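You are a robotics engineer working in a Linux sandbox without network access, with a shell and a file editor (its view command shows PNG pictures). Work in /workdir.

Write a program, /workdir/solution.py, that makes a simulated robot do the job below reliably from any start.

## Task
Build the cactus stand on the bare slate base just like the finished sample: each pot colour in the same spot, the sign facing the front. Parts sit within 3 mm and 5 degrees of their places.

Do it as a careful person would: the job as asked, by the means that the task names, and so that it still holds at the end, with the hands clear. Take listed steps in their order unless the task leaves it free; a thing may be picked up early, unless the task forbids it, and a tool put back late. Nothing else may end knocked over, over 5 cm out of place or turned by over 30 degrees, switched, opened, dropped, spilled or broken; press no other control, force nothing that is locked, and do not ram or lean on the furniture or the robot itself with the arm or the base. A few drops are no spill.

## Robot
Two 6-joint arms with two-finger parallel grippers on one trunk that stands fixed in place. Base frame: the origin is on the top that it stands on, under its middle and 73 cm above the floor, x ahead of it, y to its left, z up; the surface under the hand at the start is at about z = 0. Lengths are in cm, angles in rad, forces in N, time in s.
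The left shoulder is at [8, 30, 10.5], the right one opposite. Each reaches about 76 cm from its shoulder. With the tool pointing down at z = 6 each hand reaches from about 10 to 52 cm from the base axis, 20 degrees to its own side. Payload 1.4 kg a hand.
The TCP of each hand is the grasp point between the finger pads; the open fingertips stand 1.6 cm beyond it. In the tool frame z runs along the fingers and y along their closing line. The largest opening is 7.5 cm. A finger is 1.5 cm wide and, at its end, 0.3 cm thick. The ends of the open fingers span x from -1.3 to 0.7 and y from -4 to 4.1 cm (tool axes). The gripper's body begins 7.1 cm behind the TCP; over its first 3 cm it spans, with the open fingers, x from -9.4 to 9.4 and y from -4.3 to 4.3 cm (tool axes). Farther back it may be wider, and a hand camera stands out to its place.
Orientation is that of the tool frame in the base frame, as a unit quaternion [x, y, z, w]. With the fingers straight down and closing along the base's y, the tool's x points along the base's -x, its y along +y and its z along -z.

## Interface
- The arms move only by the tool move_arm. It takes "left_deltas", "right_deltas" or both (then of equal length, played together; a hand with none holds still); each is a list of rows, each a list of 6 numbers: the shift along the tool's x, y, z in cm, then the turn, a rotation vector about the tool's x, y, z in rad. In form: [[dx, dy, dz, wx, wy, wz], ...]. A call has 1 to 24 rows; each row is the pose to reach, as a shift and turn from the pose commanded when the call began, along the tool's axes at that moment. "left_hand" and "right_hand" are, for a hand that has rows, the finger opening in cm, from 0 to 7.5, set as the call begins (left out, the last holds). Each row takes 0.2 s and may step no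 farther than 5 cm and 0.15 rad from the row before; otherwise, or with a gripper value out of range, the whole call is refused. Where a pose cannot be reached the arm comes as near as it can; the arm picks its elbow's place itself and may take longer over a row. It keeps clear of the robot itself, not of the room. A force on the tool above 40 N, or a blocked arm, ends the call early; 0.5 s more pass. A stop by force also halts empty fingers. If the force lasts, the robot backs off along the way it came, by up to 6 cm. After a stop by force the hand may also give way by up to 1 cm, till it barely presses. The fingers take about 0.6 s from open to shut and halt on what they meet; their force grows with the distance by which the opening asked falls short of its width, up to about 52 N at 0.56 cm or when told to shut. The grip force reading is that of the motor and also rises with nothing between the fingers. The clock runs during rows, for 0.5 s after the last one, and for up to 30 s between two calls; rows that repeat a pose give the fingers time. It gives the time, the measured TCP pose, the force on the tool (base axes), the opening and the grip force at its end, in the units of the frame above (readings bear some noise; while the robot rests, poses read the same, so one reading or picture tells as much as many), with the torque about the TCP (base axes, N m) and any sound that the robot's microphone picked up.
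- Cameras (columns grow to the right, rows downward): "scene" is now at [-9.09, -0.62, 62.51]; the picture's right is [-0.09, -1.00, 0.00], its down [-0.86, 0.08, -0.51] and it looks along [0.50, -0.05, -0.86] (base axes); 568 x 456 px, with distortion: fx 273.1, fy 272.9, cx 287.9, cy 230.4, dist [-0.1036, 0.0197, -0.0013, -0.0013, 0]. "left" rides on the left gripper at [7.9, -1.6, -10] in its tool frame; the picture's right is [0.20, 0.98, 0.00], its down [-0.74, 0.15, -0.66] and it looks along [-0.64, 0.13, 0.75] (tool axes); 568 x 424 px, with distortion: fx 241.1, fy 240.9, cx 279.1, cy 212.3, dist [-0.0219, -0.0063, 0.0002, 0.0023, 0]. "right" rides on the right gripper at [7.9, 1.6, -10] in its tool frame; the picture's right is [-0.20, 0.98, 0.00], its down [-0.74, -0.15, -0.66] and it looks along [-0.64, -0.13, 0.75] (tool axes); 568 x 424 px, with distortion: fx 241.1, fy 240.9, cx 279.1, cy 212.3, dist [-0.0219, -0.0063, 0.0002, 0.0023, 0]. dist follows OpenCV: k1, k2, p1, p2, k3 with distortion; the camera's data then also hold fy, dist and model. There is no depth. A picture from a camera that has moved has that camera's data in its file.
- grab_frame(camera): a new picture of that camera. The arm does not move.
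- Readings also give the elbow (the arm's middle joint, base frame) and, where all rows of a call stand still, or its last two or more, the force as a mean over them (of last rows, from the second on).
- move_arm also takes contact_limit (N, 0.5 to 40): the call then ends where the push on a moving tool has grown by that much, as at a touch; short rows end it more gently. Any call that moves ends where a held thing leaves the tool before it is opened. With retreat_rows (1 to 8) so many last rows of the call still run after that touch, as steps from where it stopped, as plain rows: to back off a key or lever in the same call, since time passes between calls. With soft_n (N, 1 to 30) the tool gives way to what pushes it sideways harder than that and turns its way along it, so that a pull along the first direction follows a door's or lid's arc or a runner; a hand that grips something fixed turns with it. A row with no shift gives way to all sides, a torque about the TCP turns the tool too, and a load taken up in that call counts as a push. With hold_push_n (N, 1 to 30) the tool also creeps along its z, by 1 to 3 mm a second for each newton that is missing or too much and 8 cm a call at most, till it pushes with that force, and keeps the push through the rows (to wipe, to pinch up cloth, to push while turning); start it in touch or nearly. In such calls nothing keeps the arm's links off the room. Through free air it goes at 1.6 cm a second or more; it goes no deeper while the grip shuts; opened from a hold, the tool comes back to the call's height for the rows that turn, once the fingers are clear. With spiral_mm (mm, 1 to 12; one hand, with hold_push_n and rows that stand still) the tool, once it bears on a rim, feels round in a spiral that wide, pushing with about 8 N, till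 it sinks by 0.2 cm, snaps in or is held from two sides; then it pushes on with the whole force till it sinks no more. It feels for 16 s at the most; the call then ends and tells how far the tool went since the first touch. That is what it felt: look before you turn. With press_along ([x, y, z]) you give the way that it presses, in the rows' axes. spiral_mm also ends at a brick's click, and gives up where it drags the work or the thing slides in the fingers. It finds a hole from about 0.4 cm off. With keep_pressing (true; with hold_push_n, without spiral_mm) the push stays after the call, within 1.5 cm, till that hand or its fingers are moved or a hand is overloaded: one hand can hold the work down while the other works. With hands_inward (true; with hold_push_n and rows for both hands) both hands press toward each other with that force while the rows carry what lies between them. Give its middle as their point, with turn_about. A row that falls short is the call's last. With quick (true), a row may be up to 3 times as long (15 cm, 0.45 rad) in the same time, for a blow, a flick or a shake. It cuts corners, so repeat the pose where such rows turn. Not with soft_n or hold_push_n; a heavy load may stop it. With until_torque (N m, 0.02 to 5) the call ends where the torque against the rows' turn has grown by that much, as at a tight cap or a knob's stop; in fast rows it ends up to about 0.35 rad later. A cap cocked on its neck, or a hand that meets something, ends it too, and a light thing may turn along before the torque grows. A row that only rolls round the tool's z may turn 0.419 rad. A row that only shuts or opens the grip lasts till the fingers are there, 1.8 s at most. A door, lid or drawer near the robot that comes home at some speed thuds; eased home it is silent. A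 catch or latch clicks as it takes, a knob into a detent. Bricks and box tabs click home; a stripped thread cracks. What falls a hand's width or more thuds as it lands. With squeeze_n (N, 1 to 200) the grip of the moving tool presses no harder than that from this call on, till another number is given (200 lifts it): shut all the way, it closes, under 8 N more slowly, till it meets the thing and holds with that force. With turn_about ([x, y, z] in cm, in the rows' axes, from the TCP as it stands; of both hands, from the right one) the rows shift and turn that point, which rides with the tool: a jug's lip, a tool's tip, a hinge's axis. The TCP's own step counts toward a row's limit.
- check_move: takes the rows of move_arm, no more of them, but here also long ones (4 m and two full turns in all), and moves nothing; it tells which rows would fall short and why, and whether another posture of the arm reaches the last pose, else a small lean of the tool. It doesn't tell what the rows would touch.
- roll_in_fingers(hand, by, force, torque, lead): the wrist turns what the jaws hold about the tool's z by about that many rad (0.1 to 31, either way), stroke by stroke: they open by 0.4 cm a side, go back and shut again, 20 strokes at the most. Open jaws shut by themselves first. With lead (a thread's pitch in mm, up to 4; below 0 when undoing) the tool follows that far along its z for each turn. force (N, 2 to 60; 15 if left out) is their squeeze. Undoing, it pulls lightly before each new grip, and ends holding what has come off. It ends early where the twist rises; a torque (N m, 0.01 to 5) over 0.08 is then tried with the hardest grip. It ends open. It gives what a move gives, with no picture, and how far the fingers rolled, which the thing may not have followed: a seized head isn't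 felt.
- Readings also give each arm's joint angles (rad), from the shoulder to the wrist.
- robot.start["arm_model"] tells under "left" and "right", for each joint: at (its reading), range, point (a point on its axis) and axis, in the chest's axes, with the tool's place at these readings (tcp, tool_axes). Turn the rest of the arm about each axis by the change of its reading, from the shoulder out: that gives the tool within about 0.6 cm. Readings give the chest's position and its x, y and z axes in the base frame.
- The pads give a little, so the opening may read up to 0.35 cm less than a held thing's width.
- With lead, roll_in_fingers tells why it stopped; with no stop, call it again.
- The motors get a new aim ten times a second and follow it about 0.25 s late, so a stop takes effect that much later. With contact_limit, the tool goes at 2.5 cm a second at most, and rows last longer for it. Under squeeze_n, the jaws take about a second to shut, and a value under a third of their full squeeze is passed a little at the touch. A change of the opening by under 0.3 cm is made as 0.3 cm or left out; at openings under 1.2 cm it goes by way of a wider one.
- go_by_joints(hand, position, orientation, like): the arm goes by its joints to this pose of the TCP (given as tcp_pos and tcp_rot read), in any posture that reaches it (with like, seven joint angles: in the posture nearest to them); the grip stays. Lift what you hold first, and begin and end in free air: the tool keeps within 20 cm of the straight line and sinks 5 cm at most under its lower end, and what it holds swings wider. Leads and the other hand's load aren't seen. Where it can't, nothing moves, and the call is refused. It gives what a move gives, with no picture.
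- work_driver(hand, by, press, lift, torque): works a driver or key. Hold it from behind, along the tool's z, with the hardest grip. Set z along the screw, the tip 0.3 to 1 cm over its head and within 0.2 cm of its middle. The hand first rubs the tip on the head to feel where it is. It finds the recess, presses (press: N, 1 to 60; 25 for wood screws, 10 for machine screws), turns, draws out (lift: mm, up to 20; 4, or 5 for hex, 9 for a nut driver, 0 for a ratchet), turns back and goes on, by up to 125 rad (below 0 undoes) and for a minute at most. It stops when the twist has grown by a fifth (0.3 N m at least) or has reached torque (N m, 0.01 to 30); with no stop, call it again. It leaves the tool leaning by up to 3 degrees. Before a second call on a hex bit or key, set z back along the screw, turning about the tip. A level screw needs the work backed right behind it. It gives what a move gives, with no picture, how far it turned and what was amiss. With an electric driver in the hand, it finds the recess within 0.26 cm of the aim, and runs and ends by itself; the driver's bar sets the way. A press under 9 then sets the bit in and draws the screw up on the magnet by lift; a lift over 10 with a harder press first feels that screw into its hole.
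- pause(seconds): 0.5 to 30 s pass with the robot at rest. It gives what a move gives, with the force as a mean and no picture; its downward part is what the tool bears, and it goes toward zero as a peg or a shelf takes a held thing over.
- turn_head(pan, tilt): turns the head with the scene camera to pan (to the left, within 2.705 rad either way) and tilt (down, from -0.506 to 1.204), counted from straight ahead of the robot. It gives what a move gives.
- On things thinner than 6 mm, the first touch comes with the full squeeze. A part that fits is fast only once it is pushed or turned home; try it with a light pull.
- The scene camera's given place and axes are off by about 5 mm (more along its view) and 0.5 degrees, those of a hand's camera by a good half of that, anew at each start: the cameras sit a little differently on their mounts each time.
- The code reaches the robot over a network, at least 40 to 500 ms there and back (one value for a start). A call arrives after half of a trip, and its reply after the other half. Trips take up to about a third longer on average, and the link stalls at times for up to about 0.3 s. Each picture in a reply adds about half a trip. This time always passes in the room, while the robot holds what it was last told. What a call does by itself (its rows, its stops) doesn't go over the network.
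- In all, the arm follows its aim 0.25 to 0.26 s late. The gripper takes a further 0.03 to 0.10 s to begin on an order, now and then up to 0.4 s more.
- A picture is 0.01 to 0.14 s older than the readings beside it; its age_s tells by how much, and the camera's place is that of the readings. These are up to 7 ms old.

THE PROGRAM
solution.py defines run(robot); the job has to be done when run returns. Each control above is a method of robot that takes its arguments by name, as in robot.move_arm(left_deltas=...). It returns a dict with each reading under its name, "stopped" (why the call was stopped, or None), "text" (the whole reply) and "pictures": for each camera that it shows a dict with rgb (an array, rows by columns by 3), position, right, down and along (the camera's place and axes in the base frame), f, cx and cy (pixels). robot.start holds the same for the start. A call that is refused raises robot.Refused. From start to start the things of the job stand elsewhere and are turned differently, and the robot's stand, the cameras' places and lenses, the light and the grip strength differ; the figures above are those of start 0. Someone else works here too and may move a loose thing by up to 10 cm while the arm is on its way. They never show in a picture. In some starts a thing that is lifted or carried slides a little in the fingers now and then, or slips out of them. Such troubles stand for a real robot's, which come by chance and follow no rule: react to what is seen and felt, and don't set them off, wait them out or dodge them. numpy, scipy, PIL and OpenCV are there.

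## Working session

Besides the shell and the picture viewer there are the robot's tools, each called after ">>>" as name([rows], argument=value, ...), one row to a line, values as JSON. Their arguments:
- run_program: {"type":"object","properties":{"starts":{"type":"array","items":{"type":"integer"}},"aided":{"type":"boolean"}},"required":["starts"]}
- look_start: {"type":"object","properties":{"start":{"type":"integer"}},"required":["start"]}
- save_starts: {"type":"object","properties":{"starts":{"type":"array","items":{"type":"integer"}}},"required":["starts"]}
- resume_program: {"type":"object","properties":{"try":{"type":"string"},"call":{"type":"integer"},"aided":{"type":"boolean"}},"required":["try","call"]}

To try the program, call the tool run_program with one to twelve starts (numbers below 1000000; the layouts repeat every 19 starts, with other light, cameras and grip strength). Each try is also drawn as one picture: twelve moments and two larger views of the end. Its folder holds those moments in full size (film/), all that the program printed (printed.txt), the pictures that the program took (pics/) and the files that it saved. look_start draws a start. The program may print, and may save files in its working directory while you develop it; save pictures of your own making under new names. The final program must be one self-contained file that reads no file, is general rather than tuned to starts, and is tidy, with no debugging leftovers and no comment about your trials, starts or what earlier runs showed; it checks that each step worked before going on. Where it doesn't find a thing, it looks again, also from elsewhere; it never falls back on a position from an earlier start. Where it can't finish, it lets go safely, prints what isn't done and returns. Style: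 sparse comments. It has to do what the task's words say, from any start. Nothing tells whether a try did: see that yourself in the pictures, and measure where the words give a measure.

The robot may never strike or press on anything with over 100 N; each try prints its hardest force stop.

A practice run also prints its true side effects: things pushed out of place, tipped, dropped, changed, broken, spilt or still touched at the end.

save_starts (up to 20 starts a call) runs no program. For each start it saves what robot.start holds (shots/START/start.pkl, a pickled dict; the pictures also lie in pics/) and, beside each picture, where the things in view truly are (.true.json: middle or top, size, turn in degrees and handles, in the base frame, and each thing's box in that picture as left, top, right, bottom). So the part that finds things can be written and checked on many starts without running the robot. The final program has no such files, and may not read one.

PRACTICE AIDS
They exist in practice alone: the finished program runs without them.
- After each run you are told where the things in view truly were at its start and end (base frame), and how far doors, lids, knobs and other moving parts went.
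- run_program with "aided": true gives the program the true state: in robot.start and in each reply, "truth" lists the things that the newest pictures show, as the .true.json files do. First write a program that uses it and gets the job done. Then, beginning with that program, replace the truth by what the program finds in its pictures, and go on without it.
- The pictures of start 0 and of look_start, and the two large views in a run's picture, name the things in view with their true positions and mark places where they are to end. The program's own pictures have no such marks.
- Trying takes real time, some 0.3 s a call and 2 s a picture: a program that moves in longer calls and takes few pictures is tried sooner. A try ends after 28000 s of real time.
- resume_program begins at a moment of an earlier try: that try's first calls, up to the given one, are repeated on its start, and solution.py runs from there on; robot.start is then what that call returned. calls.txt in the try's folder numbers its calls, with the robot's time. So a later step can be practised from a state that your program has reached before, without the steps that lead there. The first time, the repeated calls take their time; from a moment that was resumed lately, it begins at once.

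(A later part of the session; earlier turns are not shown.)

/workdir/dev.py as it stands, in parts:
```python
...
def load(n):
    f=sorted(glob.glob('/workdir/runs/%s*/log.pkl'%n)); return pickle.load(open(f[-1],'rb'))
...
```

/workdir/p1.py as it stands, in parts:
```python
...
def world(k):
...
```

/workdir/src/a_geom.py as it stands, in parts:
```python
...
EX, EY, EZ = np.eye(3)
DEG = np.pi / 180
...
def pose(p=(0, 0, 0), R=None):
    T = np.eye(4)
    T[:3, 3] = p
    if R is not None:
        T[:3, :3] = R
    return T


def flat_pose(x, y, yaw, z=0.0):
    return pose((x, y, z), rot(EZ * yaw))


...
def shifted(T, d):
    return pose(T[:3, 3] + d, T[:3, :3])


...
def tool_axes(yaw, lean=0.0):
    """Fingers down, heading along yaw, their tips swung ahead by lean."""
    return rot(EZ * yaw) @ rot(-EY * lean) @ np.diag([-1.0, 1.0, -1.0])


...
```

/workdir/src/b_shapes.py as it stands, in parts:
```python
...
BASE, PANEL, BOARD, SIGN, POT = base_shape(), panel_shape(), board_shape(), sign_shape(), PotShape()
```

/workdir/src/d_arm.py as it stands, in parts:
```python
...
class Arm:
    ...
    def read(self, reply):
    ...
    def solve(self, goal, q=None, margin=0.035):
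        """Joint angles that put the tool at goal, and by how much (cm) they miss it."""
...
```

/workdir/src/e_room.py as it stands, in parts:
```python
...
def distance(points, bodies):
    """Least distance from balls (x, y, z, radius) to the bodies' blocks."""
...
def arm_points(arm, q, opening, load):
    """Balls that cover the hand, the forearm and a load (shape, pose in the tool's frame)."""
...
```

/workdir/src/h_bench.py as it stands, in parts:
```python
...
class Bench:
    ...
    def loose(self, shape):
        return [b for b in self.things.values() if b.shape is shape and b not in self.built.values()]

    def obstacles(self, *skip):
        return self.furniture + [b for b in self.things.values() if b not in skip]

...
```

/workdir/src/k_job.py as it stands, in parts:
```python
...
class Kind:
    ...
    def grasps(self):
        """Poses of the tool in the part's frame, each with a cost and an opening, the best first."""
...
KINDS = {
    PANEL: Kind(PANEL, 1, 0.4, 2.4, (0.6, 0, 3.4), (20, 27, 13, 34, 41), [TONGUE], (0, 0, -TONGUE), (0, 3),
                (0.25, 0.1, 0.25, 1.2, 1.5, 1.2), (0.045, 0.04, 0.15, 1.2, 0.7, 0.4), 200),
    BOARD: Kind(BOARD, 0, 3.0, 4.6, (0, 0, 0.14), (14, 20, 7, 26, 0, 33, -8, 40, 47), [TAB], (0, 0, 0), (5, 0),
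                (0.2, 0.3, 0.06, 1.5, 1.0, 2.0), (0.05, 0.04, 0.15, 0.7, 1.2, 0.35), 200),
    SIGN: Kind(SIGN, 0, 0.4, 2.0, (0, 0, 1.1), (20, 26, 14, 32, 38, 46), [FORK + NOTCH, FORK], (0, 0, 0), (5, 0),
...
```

```bash
cd /workdir; cat src/j_place.py src/k_job.py
```

```text
# ---------------------------------------------------------------- putting a part in its place

class Placing:
    def __init__(self, job, arm, place, turn):
        self.job, self.arm, self.place, self.turn = job, arm, place, turn
        self.kind = KINDS[arm.load.shape]
        self.aside = self.kind.width < 1

    def seat(self, rise=0.0):
        return self.job.seat(self.place) @ flat_pose(0, 0, self.turn, rise)

    def goal(self, rise):
        """The tool's pose with the part so far above its seat."""
        return self.seat(rise) @ inv(self.arm.mount @ self.arm.load.T)

    def entry(self, rise=0.0):
        return self.seat(rise) @ pose(self.kind.entry)

    def error(self):
        """Where the part's leading end is, from its seat."""
        return gap(self.entry(), self.job.held(self.arm).T @ pose(self.kind.entry))

    def look(self, doubt=0.1):
        found = self.job.watch_stand(self.arm, doubt)
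        if found and self.aside:
            self.job.watch_aside(self.arm)
        return found

    def above(self, rim, rise):
        """The pose from which the shoulder alone brings the part down onto a rim."""
        q = self.arm.solve(self.goal(rim), self.arm.q)[0]
        q[1] += rise / self.arm.levers(self.entry(rim)[:3, 3])[1]
        return self.arm.tool_at(q)

    def tell(self, tag):  #DEBUG
        note(tag, self.arm, e=self.error() * [1, 1, 1, 57, 57, 57], f=self.arm.force)  #DEBUG

    def arrive(self):
        job, arm, helper = self.job, self.arm, self.job.other(self.arm)
        job.attempt = (arm, self.goal(0))
        job.travel(arm, arm.solve(self.goal(self.kind.rims[0] + 1.5))[0])
        if not job.watch_stand(arm, 1.0):
            raise Trouble("the stand isn't where it was")
        if self.aside:
            q = job.vantage(helper, [job.held(arm), job.base], (24, 30, 36))
            job.travel(helper, q, 2.5, 7.5, alone=False)
            job.watch_aside(arm)

    def align(self, rim):
        arm, tolerance = self.arm, np.array(self.kind.put)
        arm.glide(self.above(rim, 0.35), 0.7)
        for _ in range(3):
            self.look()
            if arm.settle(self.above(rim, 0.25), self.entry(rim), 1.3 * tolerance, 0) < 1:
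                break
            arm.settle(self.above(rim, 0.25), self.entry(rim), tolerance)

    def tap(self, rim):
        """Lets the part down onto a rim, ever more firmly; true if it goes past."""
        arm, point = self.arm, self.entry(rim)[:3, 3]
        q = arm.motor.copy()
        q[1] -= (self.error()[2] - rim) / arm.levers(point)[1]
        for forces in ((0, 1.5), (3, 4), (5.5, 7)):
            arm.send([q + arm.bearing(point, force) for force in forces])
            self.tell("tap")  #DEBUG
            if self.error()[2] < rim - 0.22 - 0.025 * forces[1]:
                return True
        return False

    def press(self):
        """Pushes the part home; true if it is seen to sit there."""
        arm, point = self.arm, self.entry()[:3, 3]
        for force in (4, 9):
            path = arm.line(self.goal(0), pace=0.3)
            if path is None:
                return False
            arm.send([q + arm.bearing(point, f) for q, f in zip(path, np.linspace(1, force, len(path)))])
            self.look()
            self.tell("press")  #DEBUG
            e = self.error()
            if e[2] + np.abs(e[3:5]) @ self.kind.reach < 0.2:
                return True
        return False

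    def release(self):
        job, arm = self.job, self.arm
        part = job.built[self.place] = job.let_go(arm, self.seat())
        view = arm.picture()
        job.watch_stand(arm, 0.3, view)
        seen = Body(part.shape, part.T.copy(), name=part.name)
        others = [arm.fingers()] + [b for b in job.things.values() if b is not part]
        score = search(view, [seen], others, spread(0.15, [2, 2, 0.01 if part.shape is POT else 1]), False, 0.75, 2, 14)
        note("placed " + part.name, arm, view, [seen], score=score, d=gap(part.T, seen.T) * [1, 1, 1, 57, 57, 57], n=seen.shown)  #DEBUG

    def run(self):
        arm = self.arm
        self.arrive()
        snapshot(self.job, "hover", P=self)  #DEBUG
        for _ in range(10):
            rims = [rim for rim in self.kind.rims if self.error()[2] > rim - 0.45] or self.kind.rims[-1:]
            if self.error()[2] < rims[0] + 0.1:
                arm.glide(shifted(arm.tool, (rims[0] + 0.35 - self.error()[2]) * EZ), 0.4)
            self.align(rims[0])
            self.tell("aligned")  #DEBUG
            if self.tap(rims[0]) and len(rims) == 1 and self.press():
                return self.release()
        raise Trouble(f"the {arm.load.name} doesn't go in")


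# ---------------------------------------------------------------- taking and placing

class Kind:
    """How a kind of part is held and put in place."""

    def __init__(self, shape, across, width, opening, tip, leans, rims, entry, reach, take, put, squeeze):
        self.shape, self.across, self.width, self.opening, self.tip = shape, across, width, opening, np.array(tip)
        self.leans, self.rims, self.entry, self.reach = leans, rims, np.array(entry, float), np.array(reach)
        self.take, self.put, self.squeeze, self.lift = take, put, squeeze, rims[0] + 0.6
        self.room = 0.7 if shape is POT else 1.2

    def grasps(self):
        """Poses of the tool in the part's frame, each with a cost and an opening, the best first."""
        spots = {BOARD: [(0.6 * abs(y), y * EY, self.opening) for y in (0, 1.8, -1.8)],
                 SIGN: [(0.6 * abs(y), y * EY, self.opening) for y in (0, 2, -2, 4, -4)],
                 POT: [(0, 0, self.opening), (2, (0.3, 0, 0.15), 3.0), (2, (-0.3, 0, 0.1), 3.0)]}
        found = []
        for rank, lean in enumerate(np.array(self.leans) * DEG):
            for yaw in (0,) if self.across == 1 else (np.pi / 2, -np.pi / 2):
                axes = tool_axes(yaw, lean)
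                for cost, aside, opening in spots.get(self.shape, [(0, 0, self.opening)]):
                    tip = self.tip + aside + 0.55 * abs(np.sin(lean)) * EZ
                    found.append((cost + 0.3 * min(rank, 7), pose(tip - 1.6 * axes[:, 2], axes), opening))
        return sorted(found, key=lambda f: f[0])

    def fills(self, opening):
        return -0.25 < opening - self.width < 0.2

    def held(self, loose=1.0):
        """How well its pose in the fingers is known: tightly along their closing line."""
        axis = np.arange(3) == self.across
        shift, turn = (0.02, 0.2) if self.width < 1 else (0.05, 1.0)
        return spread(np.where(axis, shift, 0.12 * loose), np.where(axis, 1.5 * loose, turn))

    def pinched(self, within):
        """The part's pose in the tool's frame once the fingers have centred and squared it."""
        closing = within[:3, self.across] * np.sign(within[1, self.across])
        tip = apply(within, self.tip)
        return pose(tip * [1, 0, 1], rot(np.cross(closing, EY))) @ pose(-tip) @ within


KINDS = {
    PANEL: Kind(PANEL, 1, 0.4, 2.4, (0.6, 0, 3.4), (20, 27, 13, 34, 41), [TONGUE], (0, 0, -TONGUE), (0, 3),
                (0.25, 0.1, 0.25, 1.2, 1.5, 1.2), (0.045, 0.04, 0.15, 1.2, 0.7, 0.4), 200),
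    BOARD: Kind(BOARD, 0, 3.0, 4.6, (0, 0, 0.14), (14, 20, 7, 26, 0, 33, -8, 40, 47), [TAB], (0, 0, 0), (5, 0),
                (0.2, 0.3, 0.06, 1.5, 1.0, 2.0), (0.05, 0.04, 0.15, 0.7, 1.2, 0.35), 200),
    SIGN: Kind(SIGN, 0, 0.4, 2.0, (0, 0, 1.1), (20, 26, 14, 32, 38, 46), [FORK + NOTCH, FORK], (0, 0, 0), (5, 0),
               (0.1, 0.25, 0.15, 1.2, 1.2, 1.2), (0.05, 0.04, 0.15, 0.7, 1.2, 0.35), 200),
    POT: Kind(POT, 1, 2.0, 3.8, (0, 0, 0.95), (24, 19, 29, 14, 35, 8, 42, 0, 47, -15, -28), [POCKET], (0, 0, 0), (0, 0),
              (0.1, 0.12, 0.12, 1.5, 1.5, 6), (0.06, 0.06, 0.12, 1.5, 1.5, 6), 20),
}


Plan = collections.namedtuple("Plan", "cost arm grasp opening start turn")


def backed(T, span, back=1.0):
    """The tool's pose drawn up and back by span."""
    return shifted(T, span * unit(EZ - back * (T[:3, 2] - T[2, 2] * EZ) / (1 - T[2, 2])))


class Job(Survey):
    def __init__(self, robot):
        super().__init__(robot)
        self.failed, self.attempt, self.workplace = [], None, None

    def seat(self, place):
        """Where the part for this place belongs, by the parts that bear it."""
        what, *at = place
        if what == "panel":
            return nudge(self.base.T, [SLOT_X, at[0] * SLOT_Y, BASE_TOP, 0, 0, 0])
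        if what == "pot":
            board = self.built["board", at[0]].T
            side = at[1] * np.sign(board[:3, 1] @ self.base.T[:3, 1])
            return pose(apply(board, (0, side * POCKET_Y, BOARD_TOP - POCKET)), self.base.T[:3, :3])
        x, z, up = (STEP_X[at[0]], STEP_Z[at[0]], TAB) if what == "board" else \
            (POST_X, POST_Z - FORK - NOTCH, FORK + NOTCH)
        left, right = (apply(self.built["panel", side].T, (x, 0, z + up)) for side in (1, -1))
        upright = self.base.T[:3, 2]
        ahead = unit(np.cross(left - right, upright))
        return pose((left + right) / 2 - up * upright, frame(ahead, np.cross(upright, ahead), upright))

    def stance(self, arm, goal, part, opening):
        """Cost of taking or leaving a part with the tool at goal; infinite if it can't be done."""
        kind, q, worst = KINDS[part.shape], None, 9
        cost = 2.5 * sum(a is arm and np.linalg.norm(gap(goal, T) * [1, 1, 1, 6, 6, 6]) < 1.5 for a, T in self.failed)
        for rise in (0, kind.lift):
            q, off = arm.solve(shifted(goal, rise * EZ), q)
            own = own_room(arm, q, opening)
            if off > 0.05 or own < 0.05:
                return np.inf
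            spare = np.minimum(q - arm.limits[:, 0], arm.limits[:, 1] - q)
            cost += 1.5 * (np.maximum(0, 1 - spare / 0.15) ** 2).sum() + 2 * max(0, 1 - q[2] / 0.8)
            cost += max(0, 1 - own / 2.5) ** 2 + 4 * max(0, 1 - own) ** 2
            worst = min(worst, distance(arm_points(arm, q, opening, None), self.obstacles(part)))
        return np.inf if worst < 0.15 else cost + 4 * max(0, 1 - worst / kind.room) ** 2

    def stand_off(self, arm, goal, span, opening):
        """Joint angles that put the hand about span away from a pose, with room round it."""
        found = []
        for rank, (part, back) in enumerate(itertools.product((1, 0.7, 0.45), (1, 0, -0.6))):
            q, off = arm.solve(backed(goal, part * span, back))
            if off < 0.25 * span:
                room = clearance(arm, q, self.obstacles(), opening)
                found.append((min(room, 0.1 * span) - 0.02 * rank, q))
        room, q = max(found, key=lambda f: f[0], default=(-1, None))
        if room < -0.1:
            raise Trouble(f"no room for the {arm.name} hand")
        return q

    def plan(self, part, start, seat, limit=np.inf):
        """The best way to bring a part from one pose to another; None if each costs more than limit."""
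        def cheapest(T, turns, price, budget):
            found = (np.inf, 0)
            for turn in sorted(turns, key=abs):
                if price * abs(turn) < min(budget, found[0]):
                    cost = self.stance(arm, T @ flat_pose(0, 0, turn) @ grasp, part, opening)
                    found = min(found, (cost + price * abs(turn), turn))
            return found

        best, pot = None, part.shape is POT
        for (cost, grasp, opening), arm in itertools.product(KINDS[part.shape].grasps(), self.arms):
            if pot:
                away = start[:3, 3] - arm.points[0]
                start = flat_pose(*start[:2, 3], np.arctan2(away[1], away[0]), start[2, 3])
            turns = np.arange(-120, 121, 15) * DEG if pot else [0, np.pi] if part.shape is BOARD else [0]
            put, turn = cheapest(seat, turns if pot and seat[2, 3] < 1 else turns[6:11] if pot else [0], 1.0, limit - cost)
            take, spin = cheapest(start, turns, 0.5 * pot, limit - cost - put)
            if cost + put + take < limit:
                limit = cost + put + take
                best = Plan(limit, arm, grasp, opening, start @ flat_pose(0, 0, spin), turn)
        return best

    def watch_part(self, arm, part, doubt):
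        """Finds a loose part near where it should be; doubt is 1 for a first look."""
        view = arm.picture()
        before, others = part.T.copy(), [arm.fingers()] + [b for b in self.things.values() if b is not part]
        turn = 0.01 if part.shape is POT else 0.3 + 3 * doubt
        tilt = 0.1 if part.shape is POT else 0.5
        lean = 0.5 + 1.5 * doubt if part.shape is PANEL else tilt
        info = spread([0.1 + 0.6 * doubt, 0.1 + 0.6 * doubt, 0.1 + 0.15 * doubt], [lean, tilt, turn])
        need = 0.4 if KINDS[part.shape].width < 1 else 0.55
        score = search(view, [part], others, info, False, need + 0.25, 6 if doubt > 0.5 else 1, 40 if doubt > 0.5 else 14)
        note("part " + part.name, arm, view, [part], score=score, d=gap(before, part.T) * [1, 1, 1, 57, 57, 57], n=part.shown)  #DEBUG
        part.info = None
        if score < need:
            part.T = before
        return score >= need

    def take(self, part, plan):
        kind, arm, grasp, part.T = KINDS[part.shape], plan.arm, plan.grasp, plan.start
        self.attempt = (arm, part.T @ grasp)
        for span, doubt in ((7.0, 1.0), (2.5, 0.15)):
            self.travel(arm, self.stand_off(arm, part.T @ grasp, span, plan.opening), 1.5 * doubt + 0.3, plan.opening)
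            if not self.watch_part(arm, part, doubt):
                part.tint, part.missed = None, part.missed + 1
                raise Trouble(f"the {part.name} isn't where it was")
        tip = pose(apply(part.T, kind.tip), part.T[:3, :3])
        arm.glide(backed(part.T @ grasp, 0.4), 0.8)
        arm.settle(backed(part.T @ grasp, 0.3), tip, np.array(kind.take) * [1, 1, 3, 1, 1, 1], 4)
        self.watch_part(arm, part, 0.05)
        if arm.settle(part.T @ grasp, tip, kind.take) > 3.5:
            raise Trouble(f"the fingers don't get round the {part.name}")
        within = inv(arm.tool) @ part.T
        arm.grip(0, squeeze_n=kind.squeeze)
        note("grip", arm, w=arm.width, e=gap(inv(grasp), within) * [1, 1, 1, 57, 57, 57], f=arm.force)  #DEBUG
        if not kind.fills(arm.width):
            arm.grip(plan.opening)
            arm.glide(backed(arm.tool, 2.5))
            raise Trouble(f"the {part.name} wasn't gripped")
        del self.things[part.name]
        arm.load = Body(part.shape, inv(arm.mount) @ kind.pinched(within), rides=True, name=part.name)
        arm.load.tint, arm.taken = part.tint, part.T
        arm.glide(shifted(arm.tool, kind.lift * EZ), 0.5)
        self.watch_load(arm, arm.picture())

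    def watch_load(self, arm, view):
        load, kind = arm.load, KINDS[arm.load.shape]
        load.T = inv(arm.mount) @ kind.pinched(arm.mount @ load.T)
        before, others = load.T.copy(), [arm.fingers()] + list(self.things.values())
        edge_on = kind.width < 1
        score = search(view, [load], others, kind.held(0.1 if edge_on else 1), False, 0.75, 0)
        if score < 0.75 and not edge_on:
            load.T = before.copy()
            score = search(view, [load], others, kind.held(5), False, 0.75, 5, 40)
        note("load", arm, view, [load], score=score, d=gap(before, load.T) * [1, 1, 1, 57, 57, 57], n=load.shown, w=arm.width)  #DEBUG
        load.info = None
        if score < 0.4:
            load.T = before
        return score >= 0.4

    def frame_parts(self):
        return [self.base] + [b for b in self.built.values() if b.shape is not POT]

    def find_stand(self, view, hiders, doubt):
        """Moves the view to where it must be to show the stand so."""
        told, parts = view.T.copy(), self.frame_parts()
        others = hiders + [b for b in self.things.values() if b not in parts]
        info = spread(0.12 + 0.4 * doubt, 0.3 + 0.7 * doubt)
        score = search(view, parts, others, info, True, 0.75, 5, 32 if doubt > 0.5 else 14)
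        if score > 0.55:
            for b in parts[1:]:
                b.info = spread(0.02, [0.6 if b.shape is PANEL else 0.1, 0.1, 0.15]) if b.shape is not BOARD else \
                    spread([0.03, 0.05, 0.02], 0.2)
            fit(view, parts, others, info, (4, 3, 2), told)
            for b in parts:
                b.info = None
        self.score = score  #DEBUG
        return score > 0.55

    def watch_stand(self, arm, doubt, view=None):
        """Finds the stand, and the part in the hand, in one picture."""
        view = view or arm.picture()
        if arm.load:
            self.watch_load(arm, view)
        told, before = arm.tool @ arm.mount, self.base.T
        view.T = told.copy()
        found = self.find_stand(view, [arm.fingers()] + [arm.load] * bool(arm.load), doubt)
        if found:
            shift = told @ inv(view.T)
            for b in [self.base, *self.built.values()]:
                b.T = shift @ b.T
        view.T = told
        note("stand", arm, view, self.frame_parts(), score=self.score, d=gap(before, self.base.T) * [1, 1, 1, 57, 57, 57], sd=np.sqrt(np.diag(view.cov))[:3],  #DEBUG
             lean=[gap(self.base.T, b.T)[3] / DEG for b in self.frame_parts() if b.shape is PANEL])  #DEBUG
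        return found

    def held(self, arm):
        return Body(arm.load.shape, arm.tool @ arm.mount @ arm.load.T, name=arm.load.name)

    def watch_aside(self, arm):
        """The other hand's camera finds the part that this one sees only edge-on."""
        helper, part = self.other(arm), self.held(arm)
        view, before = helper.picture(), part.T.copy()
        hiders = [helper.fingers(), arm.as_body()]
        if not self.find_stand(view, hiders + [part], 1.0):
            return False
        others = hiders + list(self.things.values())
        score = search(view, [part], others, KINDS[part.shape].held(3), False, 0.75, 4)
        note("aside", helper, view, [part] + self.frame_parts(), score=score, s2=self.score, d=gap(before, part.T) * [1, 1, 1, 57, 57, 57], sd=np.sqrt(np.diag(part.cov))[:3], n=part.shown)  #DEBUG
        if score > 0.55:
            arm.load.T = inv(arm.tool @ arm.mount) @ part.T
        return score > 0.55

    def lower(self, arm, T):
        """Sets the part in the hand down at a pose on the table."""
        def goal(rise):
            return shifted(T @ inv(arm.mount @ arm.load.T), rise * EZ)

        self.travel(arm, arm.solve(goal(2.0))[0], 1.0)
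        self.watch_load(arm, arm.picture())
        arm.glide(goal(0.5), 0.6)
        arm.settle(goal(0.35), T, (0.4, 0.4, 0.2, 1.5, 1.5, 5), 3)
        arm.send([q + arm.bearing(T[:3, 3], 1.5) for q in arm.line(goal(0), pace=0.2) or [arm.q]])
        self.let_go(arm, T)

    def let_go(self, arm, T):
        part = self.things[arm.load.name] = Body(arm.load.shape, T, name=arm.load.name)
        part.tint = arm.load.tint
        arm.send([arm.motor])
        arm.grip(KINDS[part.shape].width + 1.2)
        arm.load = None
        arm.glide(backed(arm.tool, 1.0), 0.5)
        self.travel(arm, self.stand_off(arm, arm.tool, 3.0, arm.width), 0.3)
        return part

    def relay(self, part, place):
        """Moves a part to a spot from which it can be brought to its place."""
        points = load_points(part.shape)
        spots = [flat_pose(x, y, yaw) for x in np.arange(18, 40, 3.0) for y in np.arange(-36, 18, 3.0)
                 for yaw in ((0,) if part.shape is POT else (0, 0.7, -0.7))]
        spots = [T for T in spots if self.workplace.find_simplex(apply(T, points)[:, :2]).min() >= 0 and
                 distance(np.c_[apply(T, points), np.zeros(len(points))], self.obstacles(part)) > 2.5]
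        spots.sort(key=lambda T: apart(T, part.T) + apart(T, self.base.T) - T[0, 3])
        spots = (T for T in spots[:40:2] if self.plan(part, T, self.seat(place), 3))
        plans = [(self.plan(part, part.T, T), T) for T in itertools.islice(spots, 3)]
        plans = sorted((p for p in plans if p[0]), key=lambda p: p[0].cost)
        if not plans:
            raise Trouble(f"no way to take the {part.name}")
        plan, T = plans[0]
        note(f"relay {part.name}", plan.arm, cost=plan.cost, opening=plan.opening, z=plan.grasp[:3, 2], to=T[:2, 3])  #DEBUG
        self.take(part, plan)
        self.lower(plan.arm, T @ flat_pose(0, 0, plan.turn))

    def candidates(self, place):
        """The parts that would do for a place, in the order to try them."""
        def effort(board):
            plan = self.plan(board, board.T, self.seat(("board", 2)))
            return plan.cost if plan else 99

        if place[0] == "pot":
            return [self.pot_for(place)]
        if place[0] == "board":
            boards = self.loose(BOARD)
            return sorted(boards, key=effort, reverse=True) if len(boards) > 1 else boards
        return sorted(self.loose(PANEL if place[0] == "panel" else SIGN), key=lambda b: -b.T[1, 3])

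    def fetch(self, place):
        """Takes a part for the place; gives the arm, and the turn that the part is to have there."""
        for _ in range(3):
            parts = self.candidates(place)
            if not parts:
                raise Trouble(f"no {place[0]} can be found")
            for part in parts:
                plan = self.plan(part, part.T, self.seat(place), 6 if part.shape in (POT, BOARD) else np.inf)
                if plan:
                    note(f"plan {place} {part.name}", plan.arm, cost=plan.cost, lean=np.arccos(-plan.grasp[2, 2]) / DEG, turn=plan.turn / DEG)  #DEBUG
                    self.take(part, plan)
                    return plan.arm, plan.turn
            self.relay(parts[0], place)
        raise Trouble(f"no way to bring a {place[0]}")

    def recover(self):
        """Frees the hands after a step that failed, and looks over the table again."""
        for arm in self.arms:
            if arm.load and not KINDS[arm.load.shape].fills(arm.width):
                arm.load = None
            if arm.load and arm.load.shape in (POT, BOARD):
                self.lower(arm, arm.taken)
        self.survey("base")

    def fill(self, place):
        arm = turn = None
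        for attempt in range(5):
            try:
                if attempt:
                    self.recover()
                if not (arm and arm.load):
                    arm, turn = self.fetch(place)
                return Placing(self, arm, place, turn).run()
            except Trouble as trouble:
                note(f"TROUBLE {trouble}")  #DEBUG
                snapshot(self, "trouble")  #DEBUG
                print(f"{place[0]}: {trouble}")
                self.failed += [self.attempt] * bool(self.attempt)
                self.attempt = None
        raise Trouble(f"the {place[0]} couldn't be put in its place")

    def prepare(self):
        self.clear_view()
        self.survey("base", "rack", "holder", "sample")
        for arm in (self.left, self.right):
            self.calibrate(arm)
        self.read_sample()
        self.inspect_pots()
        corners = np.vstack([apply(b.T, b.shape.corners)[:, :2] for b in self.things.values()])
        self.workplace = Delaunay(corners)

    def build(self):
        for place in PLACES:
            if place not in self.built:
                snapshot(self, "_".join(map(str, place)))  #DEBUG
                self.fill(place)
```

```bash
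cd /workdir; cat dev.py p1.py; ls; ls runs
```

```text
import pickle,glob,sys,os,time
for f in sorted(glob.glob('/workdir/src/[a-z]_*.py')): exec(compile(open(f).read(),f,'exec'))
np.set_printoptions(precision=3,suppress=True,linewidth=200)
def draw(view,bodies,others=(),sc=3,box=None,rot180=True,dots=True,gamma=0.8):
    im=cv2.resize((255*(view.rgb/255)**gamma).astype(np.uint8),None,fx=sc,fy=sc,interpolation=cv2.INTER_CUBIC)
    allb=list(bodies)+list(others); pts=[]
    for b in bodies:
        e=outline(view,b,allb)
        if not len(e['P']): continue
        d,st=edge_offsets(*edge_strength(view,b,e,2),1.5); pts.append(e['uv'])
        for uv,dd,s in zip(e['uv'],d,st):
            c=(0,255,0) if (abs(dd)<0.9 and s>2.5) else (255,0,0)
            if dots: cv2.circle(im,tuple(np.round(((uv+.5)*sc-.5)*8).astype(int)),8,c,-1,cv2.LINE_AA,3)
    if box=='auto' and pts:
        p=np.vstack(pts); lo=np.maximum(p.min(0)-12,0); hi=p.max(0)+12; im=im[int(lo[1]*sc):int(hi[1]*sc),int(lo[0]*sc):int(hi[0]*sc)]
    if rot180: im=im[::-1,::-1]
    if box is not None and box!='auto': im=im[int(box[1]*sc):int(box[3]*sc),int(box[0]*sc):int(box[2]*sc)]
    return np.ascontiguousarray(im)
def save(ims,cols=2,f='/workdir/tmp/a.png'):
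    ims=list(ims); H=max(i.shape[0] for i in ims);W=max(i.shape[1] for i in ims)
    ims=[np.pad(i,((0,H-i.shape[0]),(0,W-i.shape[1]),(0,0))) for i in ims]
    while len(ims)%cols: ims.append(ims[0]*0)
    cv2.imwrite(f,np.vstack([np.hstack(ims[i:i+cols]) for i in range(0,len(ims),cols)])[...,::-1].astype(np.uint8))
def rectify(v,T,w,h,s,ex=(0,-1,0),ey=(-1,0,0)):
    u,vv=np.meshgrid((np.arange(int(w*s))+.5)/s-w/2,(np.arange(int(h*s))+.5)/s-h/2)
    P=apply(T,u[...,None]*np.array(ex)+vv[...,None]*np.array(ey)); m=v.project(P).astype(np.float32)
    return np.clip(cv2.remap(v.rgb,m,None,cv2.INTER_CUBIC),0,255).astype(np.uint8)
from scipy.optimize import least_squares
def refit(build,par,obs,names=None,iters=3,reach=3,fixed=(),prior=None,verbose=True):
    """build(par,item)->shape ; obs: list of dict(view,body,others,key(pose group),dof mask,item)"""
    keys=[k for k in par if k not in fixed]
    groups=list(dict.fromkeys(o['key'] for o in obs)); mask={o['key']:np.array(o.get('dof',[1]*6),bool) for o in obs}
    for it in range(iters):
        data=[]
        for o in obs:
            b=o['body']; b.shape=build(par,o.get('item')); v=o['view']
            e=outline(v,b,[b]+list(o.get('others',())))
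            if not len(e['P']): continue
            d,st=edge_offsets(*edge_strength(v,b,e,reach),0.6*reach+.3); ok=st>3
            w=(st**2/(st**2+64)*np.minimum(e['size']/3,1.5)*np.where(e['kind']==CREASE,.5,1))**.5
            data.append((o,e['ids'][ok],(e['uv']+d[:,None]*e['n'])[ok],e['n'][ok],w[ok],b.in_camera(v)))
        def res(x):
            p=dict(par); p.update(zip(keys,x)); cache={}; out=[]
            for o,ids,tg,n,w,C in data:
                k=o.get('item')
                if k not in cache:
                    sh=build(p,k,False); cache[k]=np.array([l[0] for l in sh.lines]),np.array([l[1] for l in sh.lines])
                A,B=cache[k]; i=ids[:,0].astype(int); P=A[i]+ids[:,1:]*(B[i]-A[i])
                g=len(keys)+6*groups.index(o['key'])
                out.append(((o['view'].pixels(apply(nudge(C,x[g:g+6]*mask[o['key']]),P))-tg)*n).sum(1)*w)
            out.append((x[:len(keys)]-[par[k] for k in keys])*3); out.append(x[len(keys):]*0.1)
            return np.concatenate(out)
        x0=np.r_[[par[k] for k in keys],np.zeros(6*len(groups))]
        r=least_squares(res,x0,loss='cauchy',f_scale=0.5,max_nfev=12)
        par.update(zip(keys,r.x)); done=set()
        for o in obs:
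            g=len(keys)+6*groups.index(o['key'])
            if id(o['body']) not in done: o['body'].T=nudge(o['body'].T,r.x[g:g+6]*mask[o['key']]); done.add(id(o['body']))
            o['body'].shape=build(par,o.get('item'))
    sd=np.sqrt(np.diag(np.linalg.inv(r.jac.T@r.jac)))*0.5
    if verbose: print('n',len(r.fun),'mad',np.median(np.abs(r.fun)).round(3),' '.join(f'{k}={par[k]:.3f}({s:.3f})' for k,s in zip(keys,sd)))
    return par
def tcp_of(r,h): return pose(r[h+'_tcp_pos'],Rotation.from_quat(r[h+'_tcp_rot']).as_matrix())
def mount(h):
    s=1 if h=='right' else -1
    return pose([7.9,1.64*s,-10.05],Rotation.from_matrix(np.array([[-.203*s,.979,0],[-.7395,-.153*s,-.656],[-.642,-.133*s,.755]]).T).as_matrix())
def view_of(rec):
    v=View.__new__(View); v.rgb=rec['rgb'].astype(np.float32); v.h,v.w=v.rgb.shape[:2]; v.f,v.c,v.dist,v.told,T=rec['cam']; v.T=T.copy(); return v
def load(n):
    f=sorted(glob.glob('/workdir/runs/%s*/log.pkl'%n)); return pickle.load(open(f[-1],'rb'))
def up(rec,s=1):
    im=rec['rgb'][::-1,::-1] if rec['arm'] else rec['rgb']
    return cv2.resize(np.ascontiguousarray(im),None,fx=s,fy=s,interpolation=cv2.INTER_AREA if s<1 else cv2.INTER_CUBIC)
def shape_of(n):
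    for k,s in (('base',BASE),('panel',PANEL),('board',BOARD),('sign',SIGN)):
        if n.startswith(k): return s
    return POT
def scene_of(rec):
    v=view_of(rec); G=Body(gripper_shape(1 if rec['arm']=='right' else -1,round(rec['width'],2)),inv(rec['mount']),rides=True)
    bs=[Body(shape_of(n),T.copy(),rides=r,name=n) for n,T,r,_,_ in rec['bodies']]
    if rec.get('load') and not any(b.rides for b in bs): bs.append(Body(shape_of(rec['load'][0]),rec['load'][1].copy(),rides=True,name=rec['load'][0]))
    return v,bs,G
def show(L,idx,sc=2,cols=2,box='auto',dots=True):
    ims=[]
    for i in idx:
        v,bs,G=scene_of(L[i]); im=draw(v,bs,[G],sc=sc,box=box,dots=dots); cv2.putText(im,str(i),(5,20),0,.7,(255,255,0),2); ims.append(im)
    save(ims,cols)
def show(L,idx,sc=2,cols=2,box='auto',dots=True):
    ims=[]
    for i in idx:
        v,bs,G=scene_of(L[i]); im=draw(v,bs,[G],sc=sc,box=box,dots=dots); cv2.putText(im,str(i),(5,20),0,.7,(255,255,0),2); ims.append(im)
    H=max(i.shape[0] for i in ims); rows=[np.hstack([np.pad(m,((0,H-m.shape[0]),(0,4),(0,0))) for m in ims[k:k+cols]]) for k in range(0,len(ims),cols)]
    W=max(r.shape[1] for r in rows); im=np.vstack([np.pad(r,((0,0),(0,W-r.shape[1]),(0,0))) for r in rows]); s=min(1,1700/W,1400/im.shape[0])
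    cv2.imwrite('/workdir/tmp/a.png',cv2.resize(im,None,fx=s,fy=s,interpolation=cv2.INTER_AREA)[...,::-1])
def unsnap(f):
    class U(pickle.Unpickler):
        def persistent_load(self,k): return None if k=='robot' else globals()[k]
    return U(open(sorted(glob.glob('/workdir/runs/'+f))[-1],'rb')).load()[1:]
exec(open('/workdir/dev.py').read())
import json
class R:
    def __init__(s,k):
        s.start=pickle.load(open(f'/workdir/shots/{k}/start.pkl','rb')); s.truth=json.load(open(f'/workdir/shots/{k}/pics/000_scene.true.json'))['things']
def world(k):
    B=Job(R(k)); ps=[]
    for t in B.robot.truth:
        if 'yaw' not in t: continue
        x,y,z=t['centre']; n=t['name']; T=flat_pose(x,y,(t['yaw']+90)*DEG)
        if 'bare slate' in n: B.add('base',BASE,T)
        elif 'side panel' in n: ps.append(T); B.add('panel',PANEL,shifted(T,1.35*EZ))
        elif 'shelf board' in n: B.add('board',BOARD,T)
        elif 'shop sign' in n: B.add('sign',SIGN,shifted(T,.3*EZ)); B.add('holder',HOLDER,T)
        elif 'potted' in n: B.add('pot',POT,T).tint=n
        elif 'sample' in n.lower() and t['size'][2]>10: B.add('sample',SAMPLE,T)
    T=pose((ps[0][:3,3]+ps[1][:3,3])/2); B.add('rack',RACK,T); B.furniture.append(Body(POSTER, nudge(T, [7.5, 13.8, 0, 0, 0.3, 0])))
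    for A in B.arms: A.motor=B.rest(A); A.width=7.5
    return B
def test(B,p,P,seat):
    s=' %s %.1f/%d/%.1f'%(P.arm.name[0],P.cost,round(np.arctan2(P.grasp[:2,2]@-P.grasp[:2,0]/np.linalg.norm(P.grasp[:2,0]),-P.grasp[2,2])/DEG),P.opening); arm,g,at=P.arm,P.grasp,P.start
    try:
        op=P.opening; p.T=at; q1=B.stand_off(arm,at@g,7,op); q2=B.stand_off(arm,at@g,2.5,op); bodies=B.obstacles()+[B.other(arm).as_body()]
        if route(arm,B.rest(arm),q1,bodies,7.5,None,1.8) is None: s+=' R1'
        if route(arm,q1,q2,bodies,op,None,.5) is None: s+=' R2'
        bodies.remove(p); K=KINDS[p.shape]
        q3=arm.solve(shifted(at@g,K.lift*EZ))[0]; q4=arm.solve(seat@flat_pose(0,0,P.turn,K.rims[0]+1.5)@g)[0]
        if route(arm,q3,q4,bodies,K.width,(p.shape,inv(g)),1.5) is None: s+=' R3'
    except Trouble: s+=' NOROOM'
    return s
if __name__=='__main__':
  for k in map(int,sys.argv[1:]):
    B=world(k); t=time.time(); out=[]
    B.workplace=Delaunay(np.vstack([apply(b.T,b.shape.corners)[:,:2] for b in B.things.values()]))
    for place in PLACES:
        parts={'panel':lambda:[max(B.loose(PANEL),key=lambda b:b.T[1,3])],'board':lambda:B.candidates(place),'pot':lambda:B.loose(POT)[:1],'sign':lambda:B.loose(SIGN)}[place[0]]()
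        if not parts: continue
        ok=[(B.plan(p,p.T,B.seat(place),6 if p.shape in (POT,BOARD) else 99),p) for p in parts]; ok=[o for o in ok if o[0]]
        if ok:
            P,p=ok[0]; s=place[0][:2]+str(p.T[:2,3].round())+test(B,p,P,B.seat(place))
            if P.cost>3 or 'R' in s: out.append(s)
        else:
            p=parts[0]; out.append(place[0][:2]+' relay '+str(p.T[:2,3].round()))
            B.take=lambda part,P: setattr(B,'P',P)
            B.lower=lambda arm,T: out.append(test(B,p,B.P,T@flat_pose(0,0,-B.P.turn))+str(T[:2,3]))
            try: B.relay(p,place)
            except Trouble as e: out.append(str(e))
        p.T=B.seat(place); B.built[place]=p
    print(k,round(time.time()-t),'|'.join(out),flush=True)
__pycache__
c1.py
c2.py
c3.py
c4.py
c5.py
crop.py
dev.py
e1.py
e10.py
e11.py
e2.py
e3.py
e4.py
e5.py
e6.py
e7.py
e8.py
e9.py
ed.py
g1.py
g2.py
g3.py
kin.py
log.txt
mk.py
mont.py
ov.py
p1.py
p2.py
p3.py
p4.py
p5.py
p6.py
pics
runs
s1.py
s2.py
s3.py
sh.py
shots
solution.py
src
src_025
start0
t1.py
t2.py
t3.py
tmp
x_dev.py
x_truth.py
xlib.py
002_start1
003_start0
004_start0
005_start0
006_start0
007_start0
008_start0
008_start5
008_start8
009_start5
010_start0
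011_start0
012_start0
013_start0
014_start0
015_start0
016_start0
017_start0
018_start0
019_start0
020_start0
021_start0
022_start0
023_start0
024_start19
024_start20
024_start21
024_start22
024_start23
024_start24
024_start25
024_start26
024_start27
024_start28
025_start19
025_start21
025_start25
025_start30
026_start0
027_start2
```

```bash
cd /workdir; cat > p7.py <<'E'
exec(open('/workdir/p1.py').read().split("if __name__")[0])
B=world(13)
for t in B.robot.truth: print(t['name'],t['centre'],t.get('size'),t.get('yaw'))
p=[b for b in B.loose(BOARD) if b.T[0,3]>55][0]
for (cost,g,op),arm,turn in itertools.product(KINDS[BOARD].grasps(),B.arms,(0,np.pi)):
    goal=p.T@flat_pose(0,0,turn)@g
    q,off=arm.solve(goal)
    if off<0.05:
        pts=arm_points(arm,q,op,None)
        ds=sorted((round(distance(pts,[b]),2),b.name or 'furn') for b in B.obstacles(p))
        print(arm.name,round(cost,1),turn,g[:3,2].round(2),g[:3,3].round(1),ds[:2])
E
python p7.py | head -70; python -c "
import cv2
im=cv2.imread('/workdir/shots/13/pics/000_scene.png'); cv2.imwrite('/workdir/tmp/a.png',cv2.resize(im[20:300,100:460],None,fx=3.5,fy=3.5,interpolation=cv2.INTER_CUBIC))"
```

```text
bare slate base [30.0, -14.4, 0.8] [15.0, 12.6, 1.6] -92.0
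stepped side panel [44.8, 4.5, 7.2] [0.4, 11.0, 13.8] -90.0
stepped side panel [44.8, -0.5, 7.2] [0.4, 11.0, 13.8] -90.0
plant shelf board [59.2, 5.5, 0.4] [13.6, 3.0, 0.8] 117.0
plant shelf board [10.4, 1.8, 0.4] [13.6, 3.0, 0.8] -102.0
plant shelf board [31.1, 5.9, 0.4] [13.6, 3.0, 0.8] -115.0
red-potted cactus [17.0, -26.0, 1.5] [2.0, 2.0, 3.0] 115.0
pink-potted cactus [17.3, -20.5, 2.3] [2.0, 2.0, 4.6] -64.0
yellow-potted cactus [27.1, -25.0, 1.7] [2.0, 2.0, 3.4] -91.0
blue-potted cactus [29.6, -32.5, 1.5] [2.0, 2.0, 3.0] 41.0
black-potted cactus [33.6, -25.1, 2.3] [2.0, 2.0, 4.6] -70.0
white-potted cactus [31.5, -38.5, 2.0] [2.0, 2.0, 3.9] -29.0
little shop sign [41.5, -12.5, 1.7] [13.6, 0.4, 2.8] -90.0
gold finial [41.6, 30.5, 1.3] [1.2, 1.2, 2.5] 90.0
seedling trough [41.3, 37.3, 1.1] [5.6, 1.8, 2.1] -90.0
little potting table [47.3, 37.3, 2.5] [7.6, 3.0, 5.0] -90.0
left 1.5 0 [ 0.    0.54 -0.84] [-0.  -0.9  1.8] [(np.float64(0.1), 'furn'), (np.float64(3.5), 'panel 1')]
left 1.5 3.141592653589793 [ 0.   -0.54 -0.84] [-0.   0.9  1.8] [(np.float64(0.1), 'furn'), (np.float64(3.5), 'panel 1')]
left 2.1 0 [ 0.    0.64 -0.77] [-0.  -1.   1.7] [(np.float64(-0.31), 'furn'), (np.float64(3.5), 'panel 1')]
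left 2.1 3.141592653589793 [ 0.   -0.64 -0.77] [-0.   1.   1.7] [(np.float64(-0.31), 'furn'), (np.float64(3.5), 'panel 1')]
left 2.1 0 [ 0.    0.73 -0.68] [-0.  -1.2  1.6] [(np.float64(-1.68), 'furn'), (np.float64(3.5), 'panel 1')]
left 2.1 3.141592653589793 [ 0.   -0.73 -0.68] [-0.   1.2  1.6] [(np.float64(-1.68), 'furn'), (np.float64(3.5), 'panel 1')]
left 2.6 0 [ 0.    0.54 -0.84] [-0.  -2.7  1.8] [(np.float64(-0.06), 'furn'), (np.float64(3.49), 'panel 1')]
left 2.6 3.141592653589793 [ 0.   -0.54 -0.84] [-0.   2.7  1.8] [(np.float64(-0.06), 'furn'), (np.float64(3.49), 'panel 1')]
left 3.2 0 [ 0.    0.64 -0.77] [-0.   0.8  1.7] [(np.float64(-0.27), 'furn'), (np.float64(3.49), 'panel 1')]
left 3.2 0 [ 0.    0.64 -0.77] [-0.  -2.8  1.7] [(np.float64(-1.45), 'furn'), (np.float64(3.5), 'panel 1')]
left 3.2 3.141592653589793 [ 0.   -0.64 -0.77] [-0.   2.8  1.7] [(np.float64(-1.45), 'furn'), (np.float64(3.5), 'panel 1')]
left 3.2 3.141592653589793 [ 0.   -0.64 -0.77] [-0.  -0.8  1.7] [(np.float64(-0.27), 'furn'), (np.float64(3.49), 'panel 1')]
left 3.2 0 [ 0.    0.73 -0.68] [-0.   0.6  1.6] [(np.float64(-0.69), 'furn'), (np.float64(3.5), 'panel 1')]
left 3.2 0 [ 0.    0.73 -0.68] [-0.  -3.   1.6] [(np.float64(-2.53), 'furn'), (np.float64(3.49), 'panel 1')]
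left 3.2 3.141592653589793 [ 0.   -0.73 -0.68] [-0.   3.   1.6] [(np.float64(-2.53), 'furn'), (np.float64(3.49), 'panel 1')]
left 3.2 3.141592653589793 [ 0.   -0.73 -0.68] [-0.  -0.6  1.6] [(np.float64(-0.69), 'furn'), (np.float64(3.5), 'panel 1')]
```

View /workdir/tmp/a.png

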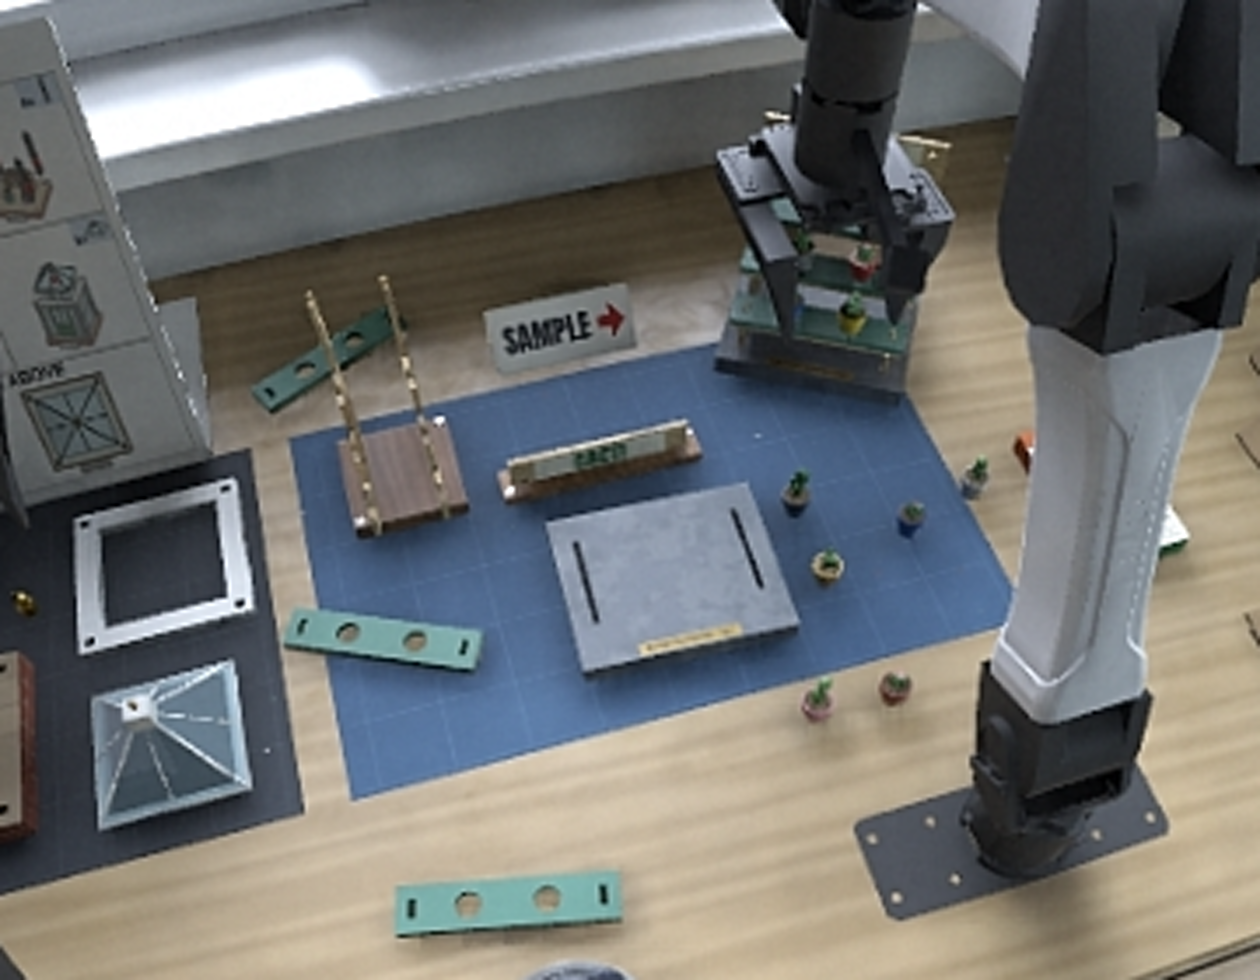

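```bash
cd /workdir; cat > p7.py <<'E'
exec(open('/workdir/p1.py').read().split("if __name__")[0])
B=world(13)
p=[b for b in B.loose(BOARD) if b.T[0,3]>55][0]
kind=KINDS[BOARD]; arm=B.left
for y,lean in itertools.product((-3.6,-1.8,0,1.8,3.6),(20,26,30,33,37,40)):
    axes=tool_axes(np.pi/2,lean*DEG); tip=kind.tip+y*EY+0.55*np.sin(lean*DEG)*EZ; g=pose(tip-1.6*axes[:,2],axes)
    for turn in (0,np.pi):
      goal=p.T@flat_pose(0,0,turn)@g
      q,off=arm.solve(goal); q2,off2=arm.solve(shifted(goal,1.45*EZ),q)
      if off<0.05:
        pts=arm_points(arm,q,4.6,None)
        d=[distance(pts[i:i+1],B.furniture[-1:]) for i in range(len(pts))]; i=np.argmin(d)
        print(y,lean,round(off2,2),q.round(2),round(d[i],2),len(pts)-i,pts[i].round(1))
E
python p7.py; cat shots/13/pics/000_scene.true.json | python -c "
import json,sys
d=json.load(sys.stdin); print(d.keys()); print([t['name'] for t in d['things']])"
python -c "
import cv2,numpy as np
a=cv2.imread('/workdir/shots/13/pics/000_scene.png'); b=cv2.imread('/workdir/shots/13/pics/000_left.png')[::-1,::-1]
a=a[:424]; cv2.imwrite('/workdir/tmp/a.png',cv2.resize(np.hstack([a,b]),None,fx=1.5,fy=1.5,interpolation=cv2.INTER_CUBIC))"
```

```text
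-3.6 26 0.0 [ 0.34  1.08  0.6   1.11  1.27 -0.7 ] 0.19 13 [53.8 15.2 11.3  1.8]
-3.6 30 0.0 [ 0.33  0.97  0.82  0.94  1.22 -0.7 ] -0.26 1 [58.6 12.1 20.4  4. ]
-3.6 33 0.0 [ 0.32  0.92  0.95  0.84  1.18 -0.7 ] -1.13 1 [58.2 13.  20.2  4. ]
-3.6 37 0.0 [ 0.3   0.85  1.08  0.71  1.12 -0.69] -2.1 1 [57.5 14.1 20.   4. ]
-3.6 40 0.0 [ 0.29  0.82  1.17  0.62  1.08 -0.68] -2.5 1 [57.1 15.  19.7  4. ]
-1.8 30 0.0 [ 0.35  1.08  0.63  1.03  1.22 -0.68] 0.18 13 [54.3 14.3 10.8  1.8]
-1.8 33 0.0 [ 0.34  1.    0.8   0.9   1.19 -0.67] -0.06 13 [54.  14.8 10.3  1.8]
-1.8 37 0.0 [ 0.32  0.92  0.97  0.75  1.14 -0.66] -0.65 1 [58.3 12.5 20.   4. ]
-1.8 40 0.0 [ 0.31  0.87  1.07  0.65  1.1  -0.66] -1.45 1 [57.8 13.3 19.8  4. ]
0 33 0.0 [ 0.36  1.11  0.59  0.99  1.2  -0.65] 0.1 12 [53.7 14.5  9.2  1.8]
0 37 0.0 [ 0.35  1.    0.82  0.81  1.15 -0.64] -0.18 12 [53.5 15.   8.5  1.8]
0 40 0.0 [ 0.34  0.94  0.95  0.7   1.11 -0.63] -0.31 12 [53.3 15.4  8.   1.8]
1.8 37 0.0 [ 0.37  1.1   0.63  0.89  1.16 -0.62] -0.05 11 [53.2 14.6  7.3  1.8]
1.8 40 0.0 [ 0.36  1.02  0.8   0.76  1.12 -0.61] -0.27 11 [53.  14.9  6.7  1.8]
3.6 40 0.0 [ 0.38  1.13  0.59  0.85  1.13 -0.59] -0.37 15 [52.6 14.5  4.9  2.1]
dict_keys(['time_s', 'things'])
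['bare slate base', 'stepped side panel', 'stepped side panel', 'plant shelf board', 'plant shelf board', 'plant shelf board', 'red-potted cactus', 'pink-potted cactus', 'yellow-potted cactus', 'blue-potted cactus', 'black-potted cactus', 'white-potted cactus', 'little shop sign', 'gold finial', 'seedling trough', 'little potting table']
```

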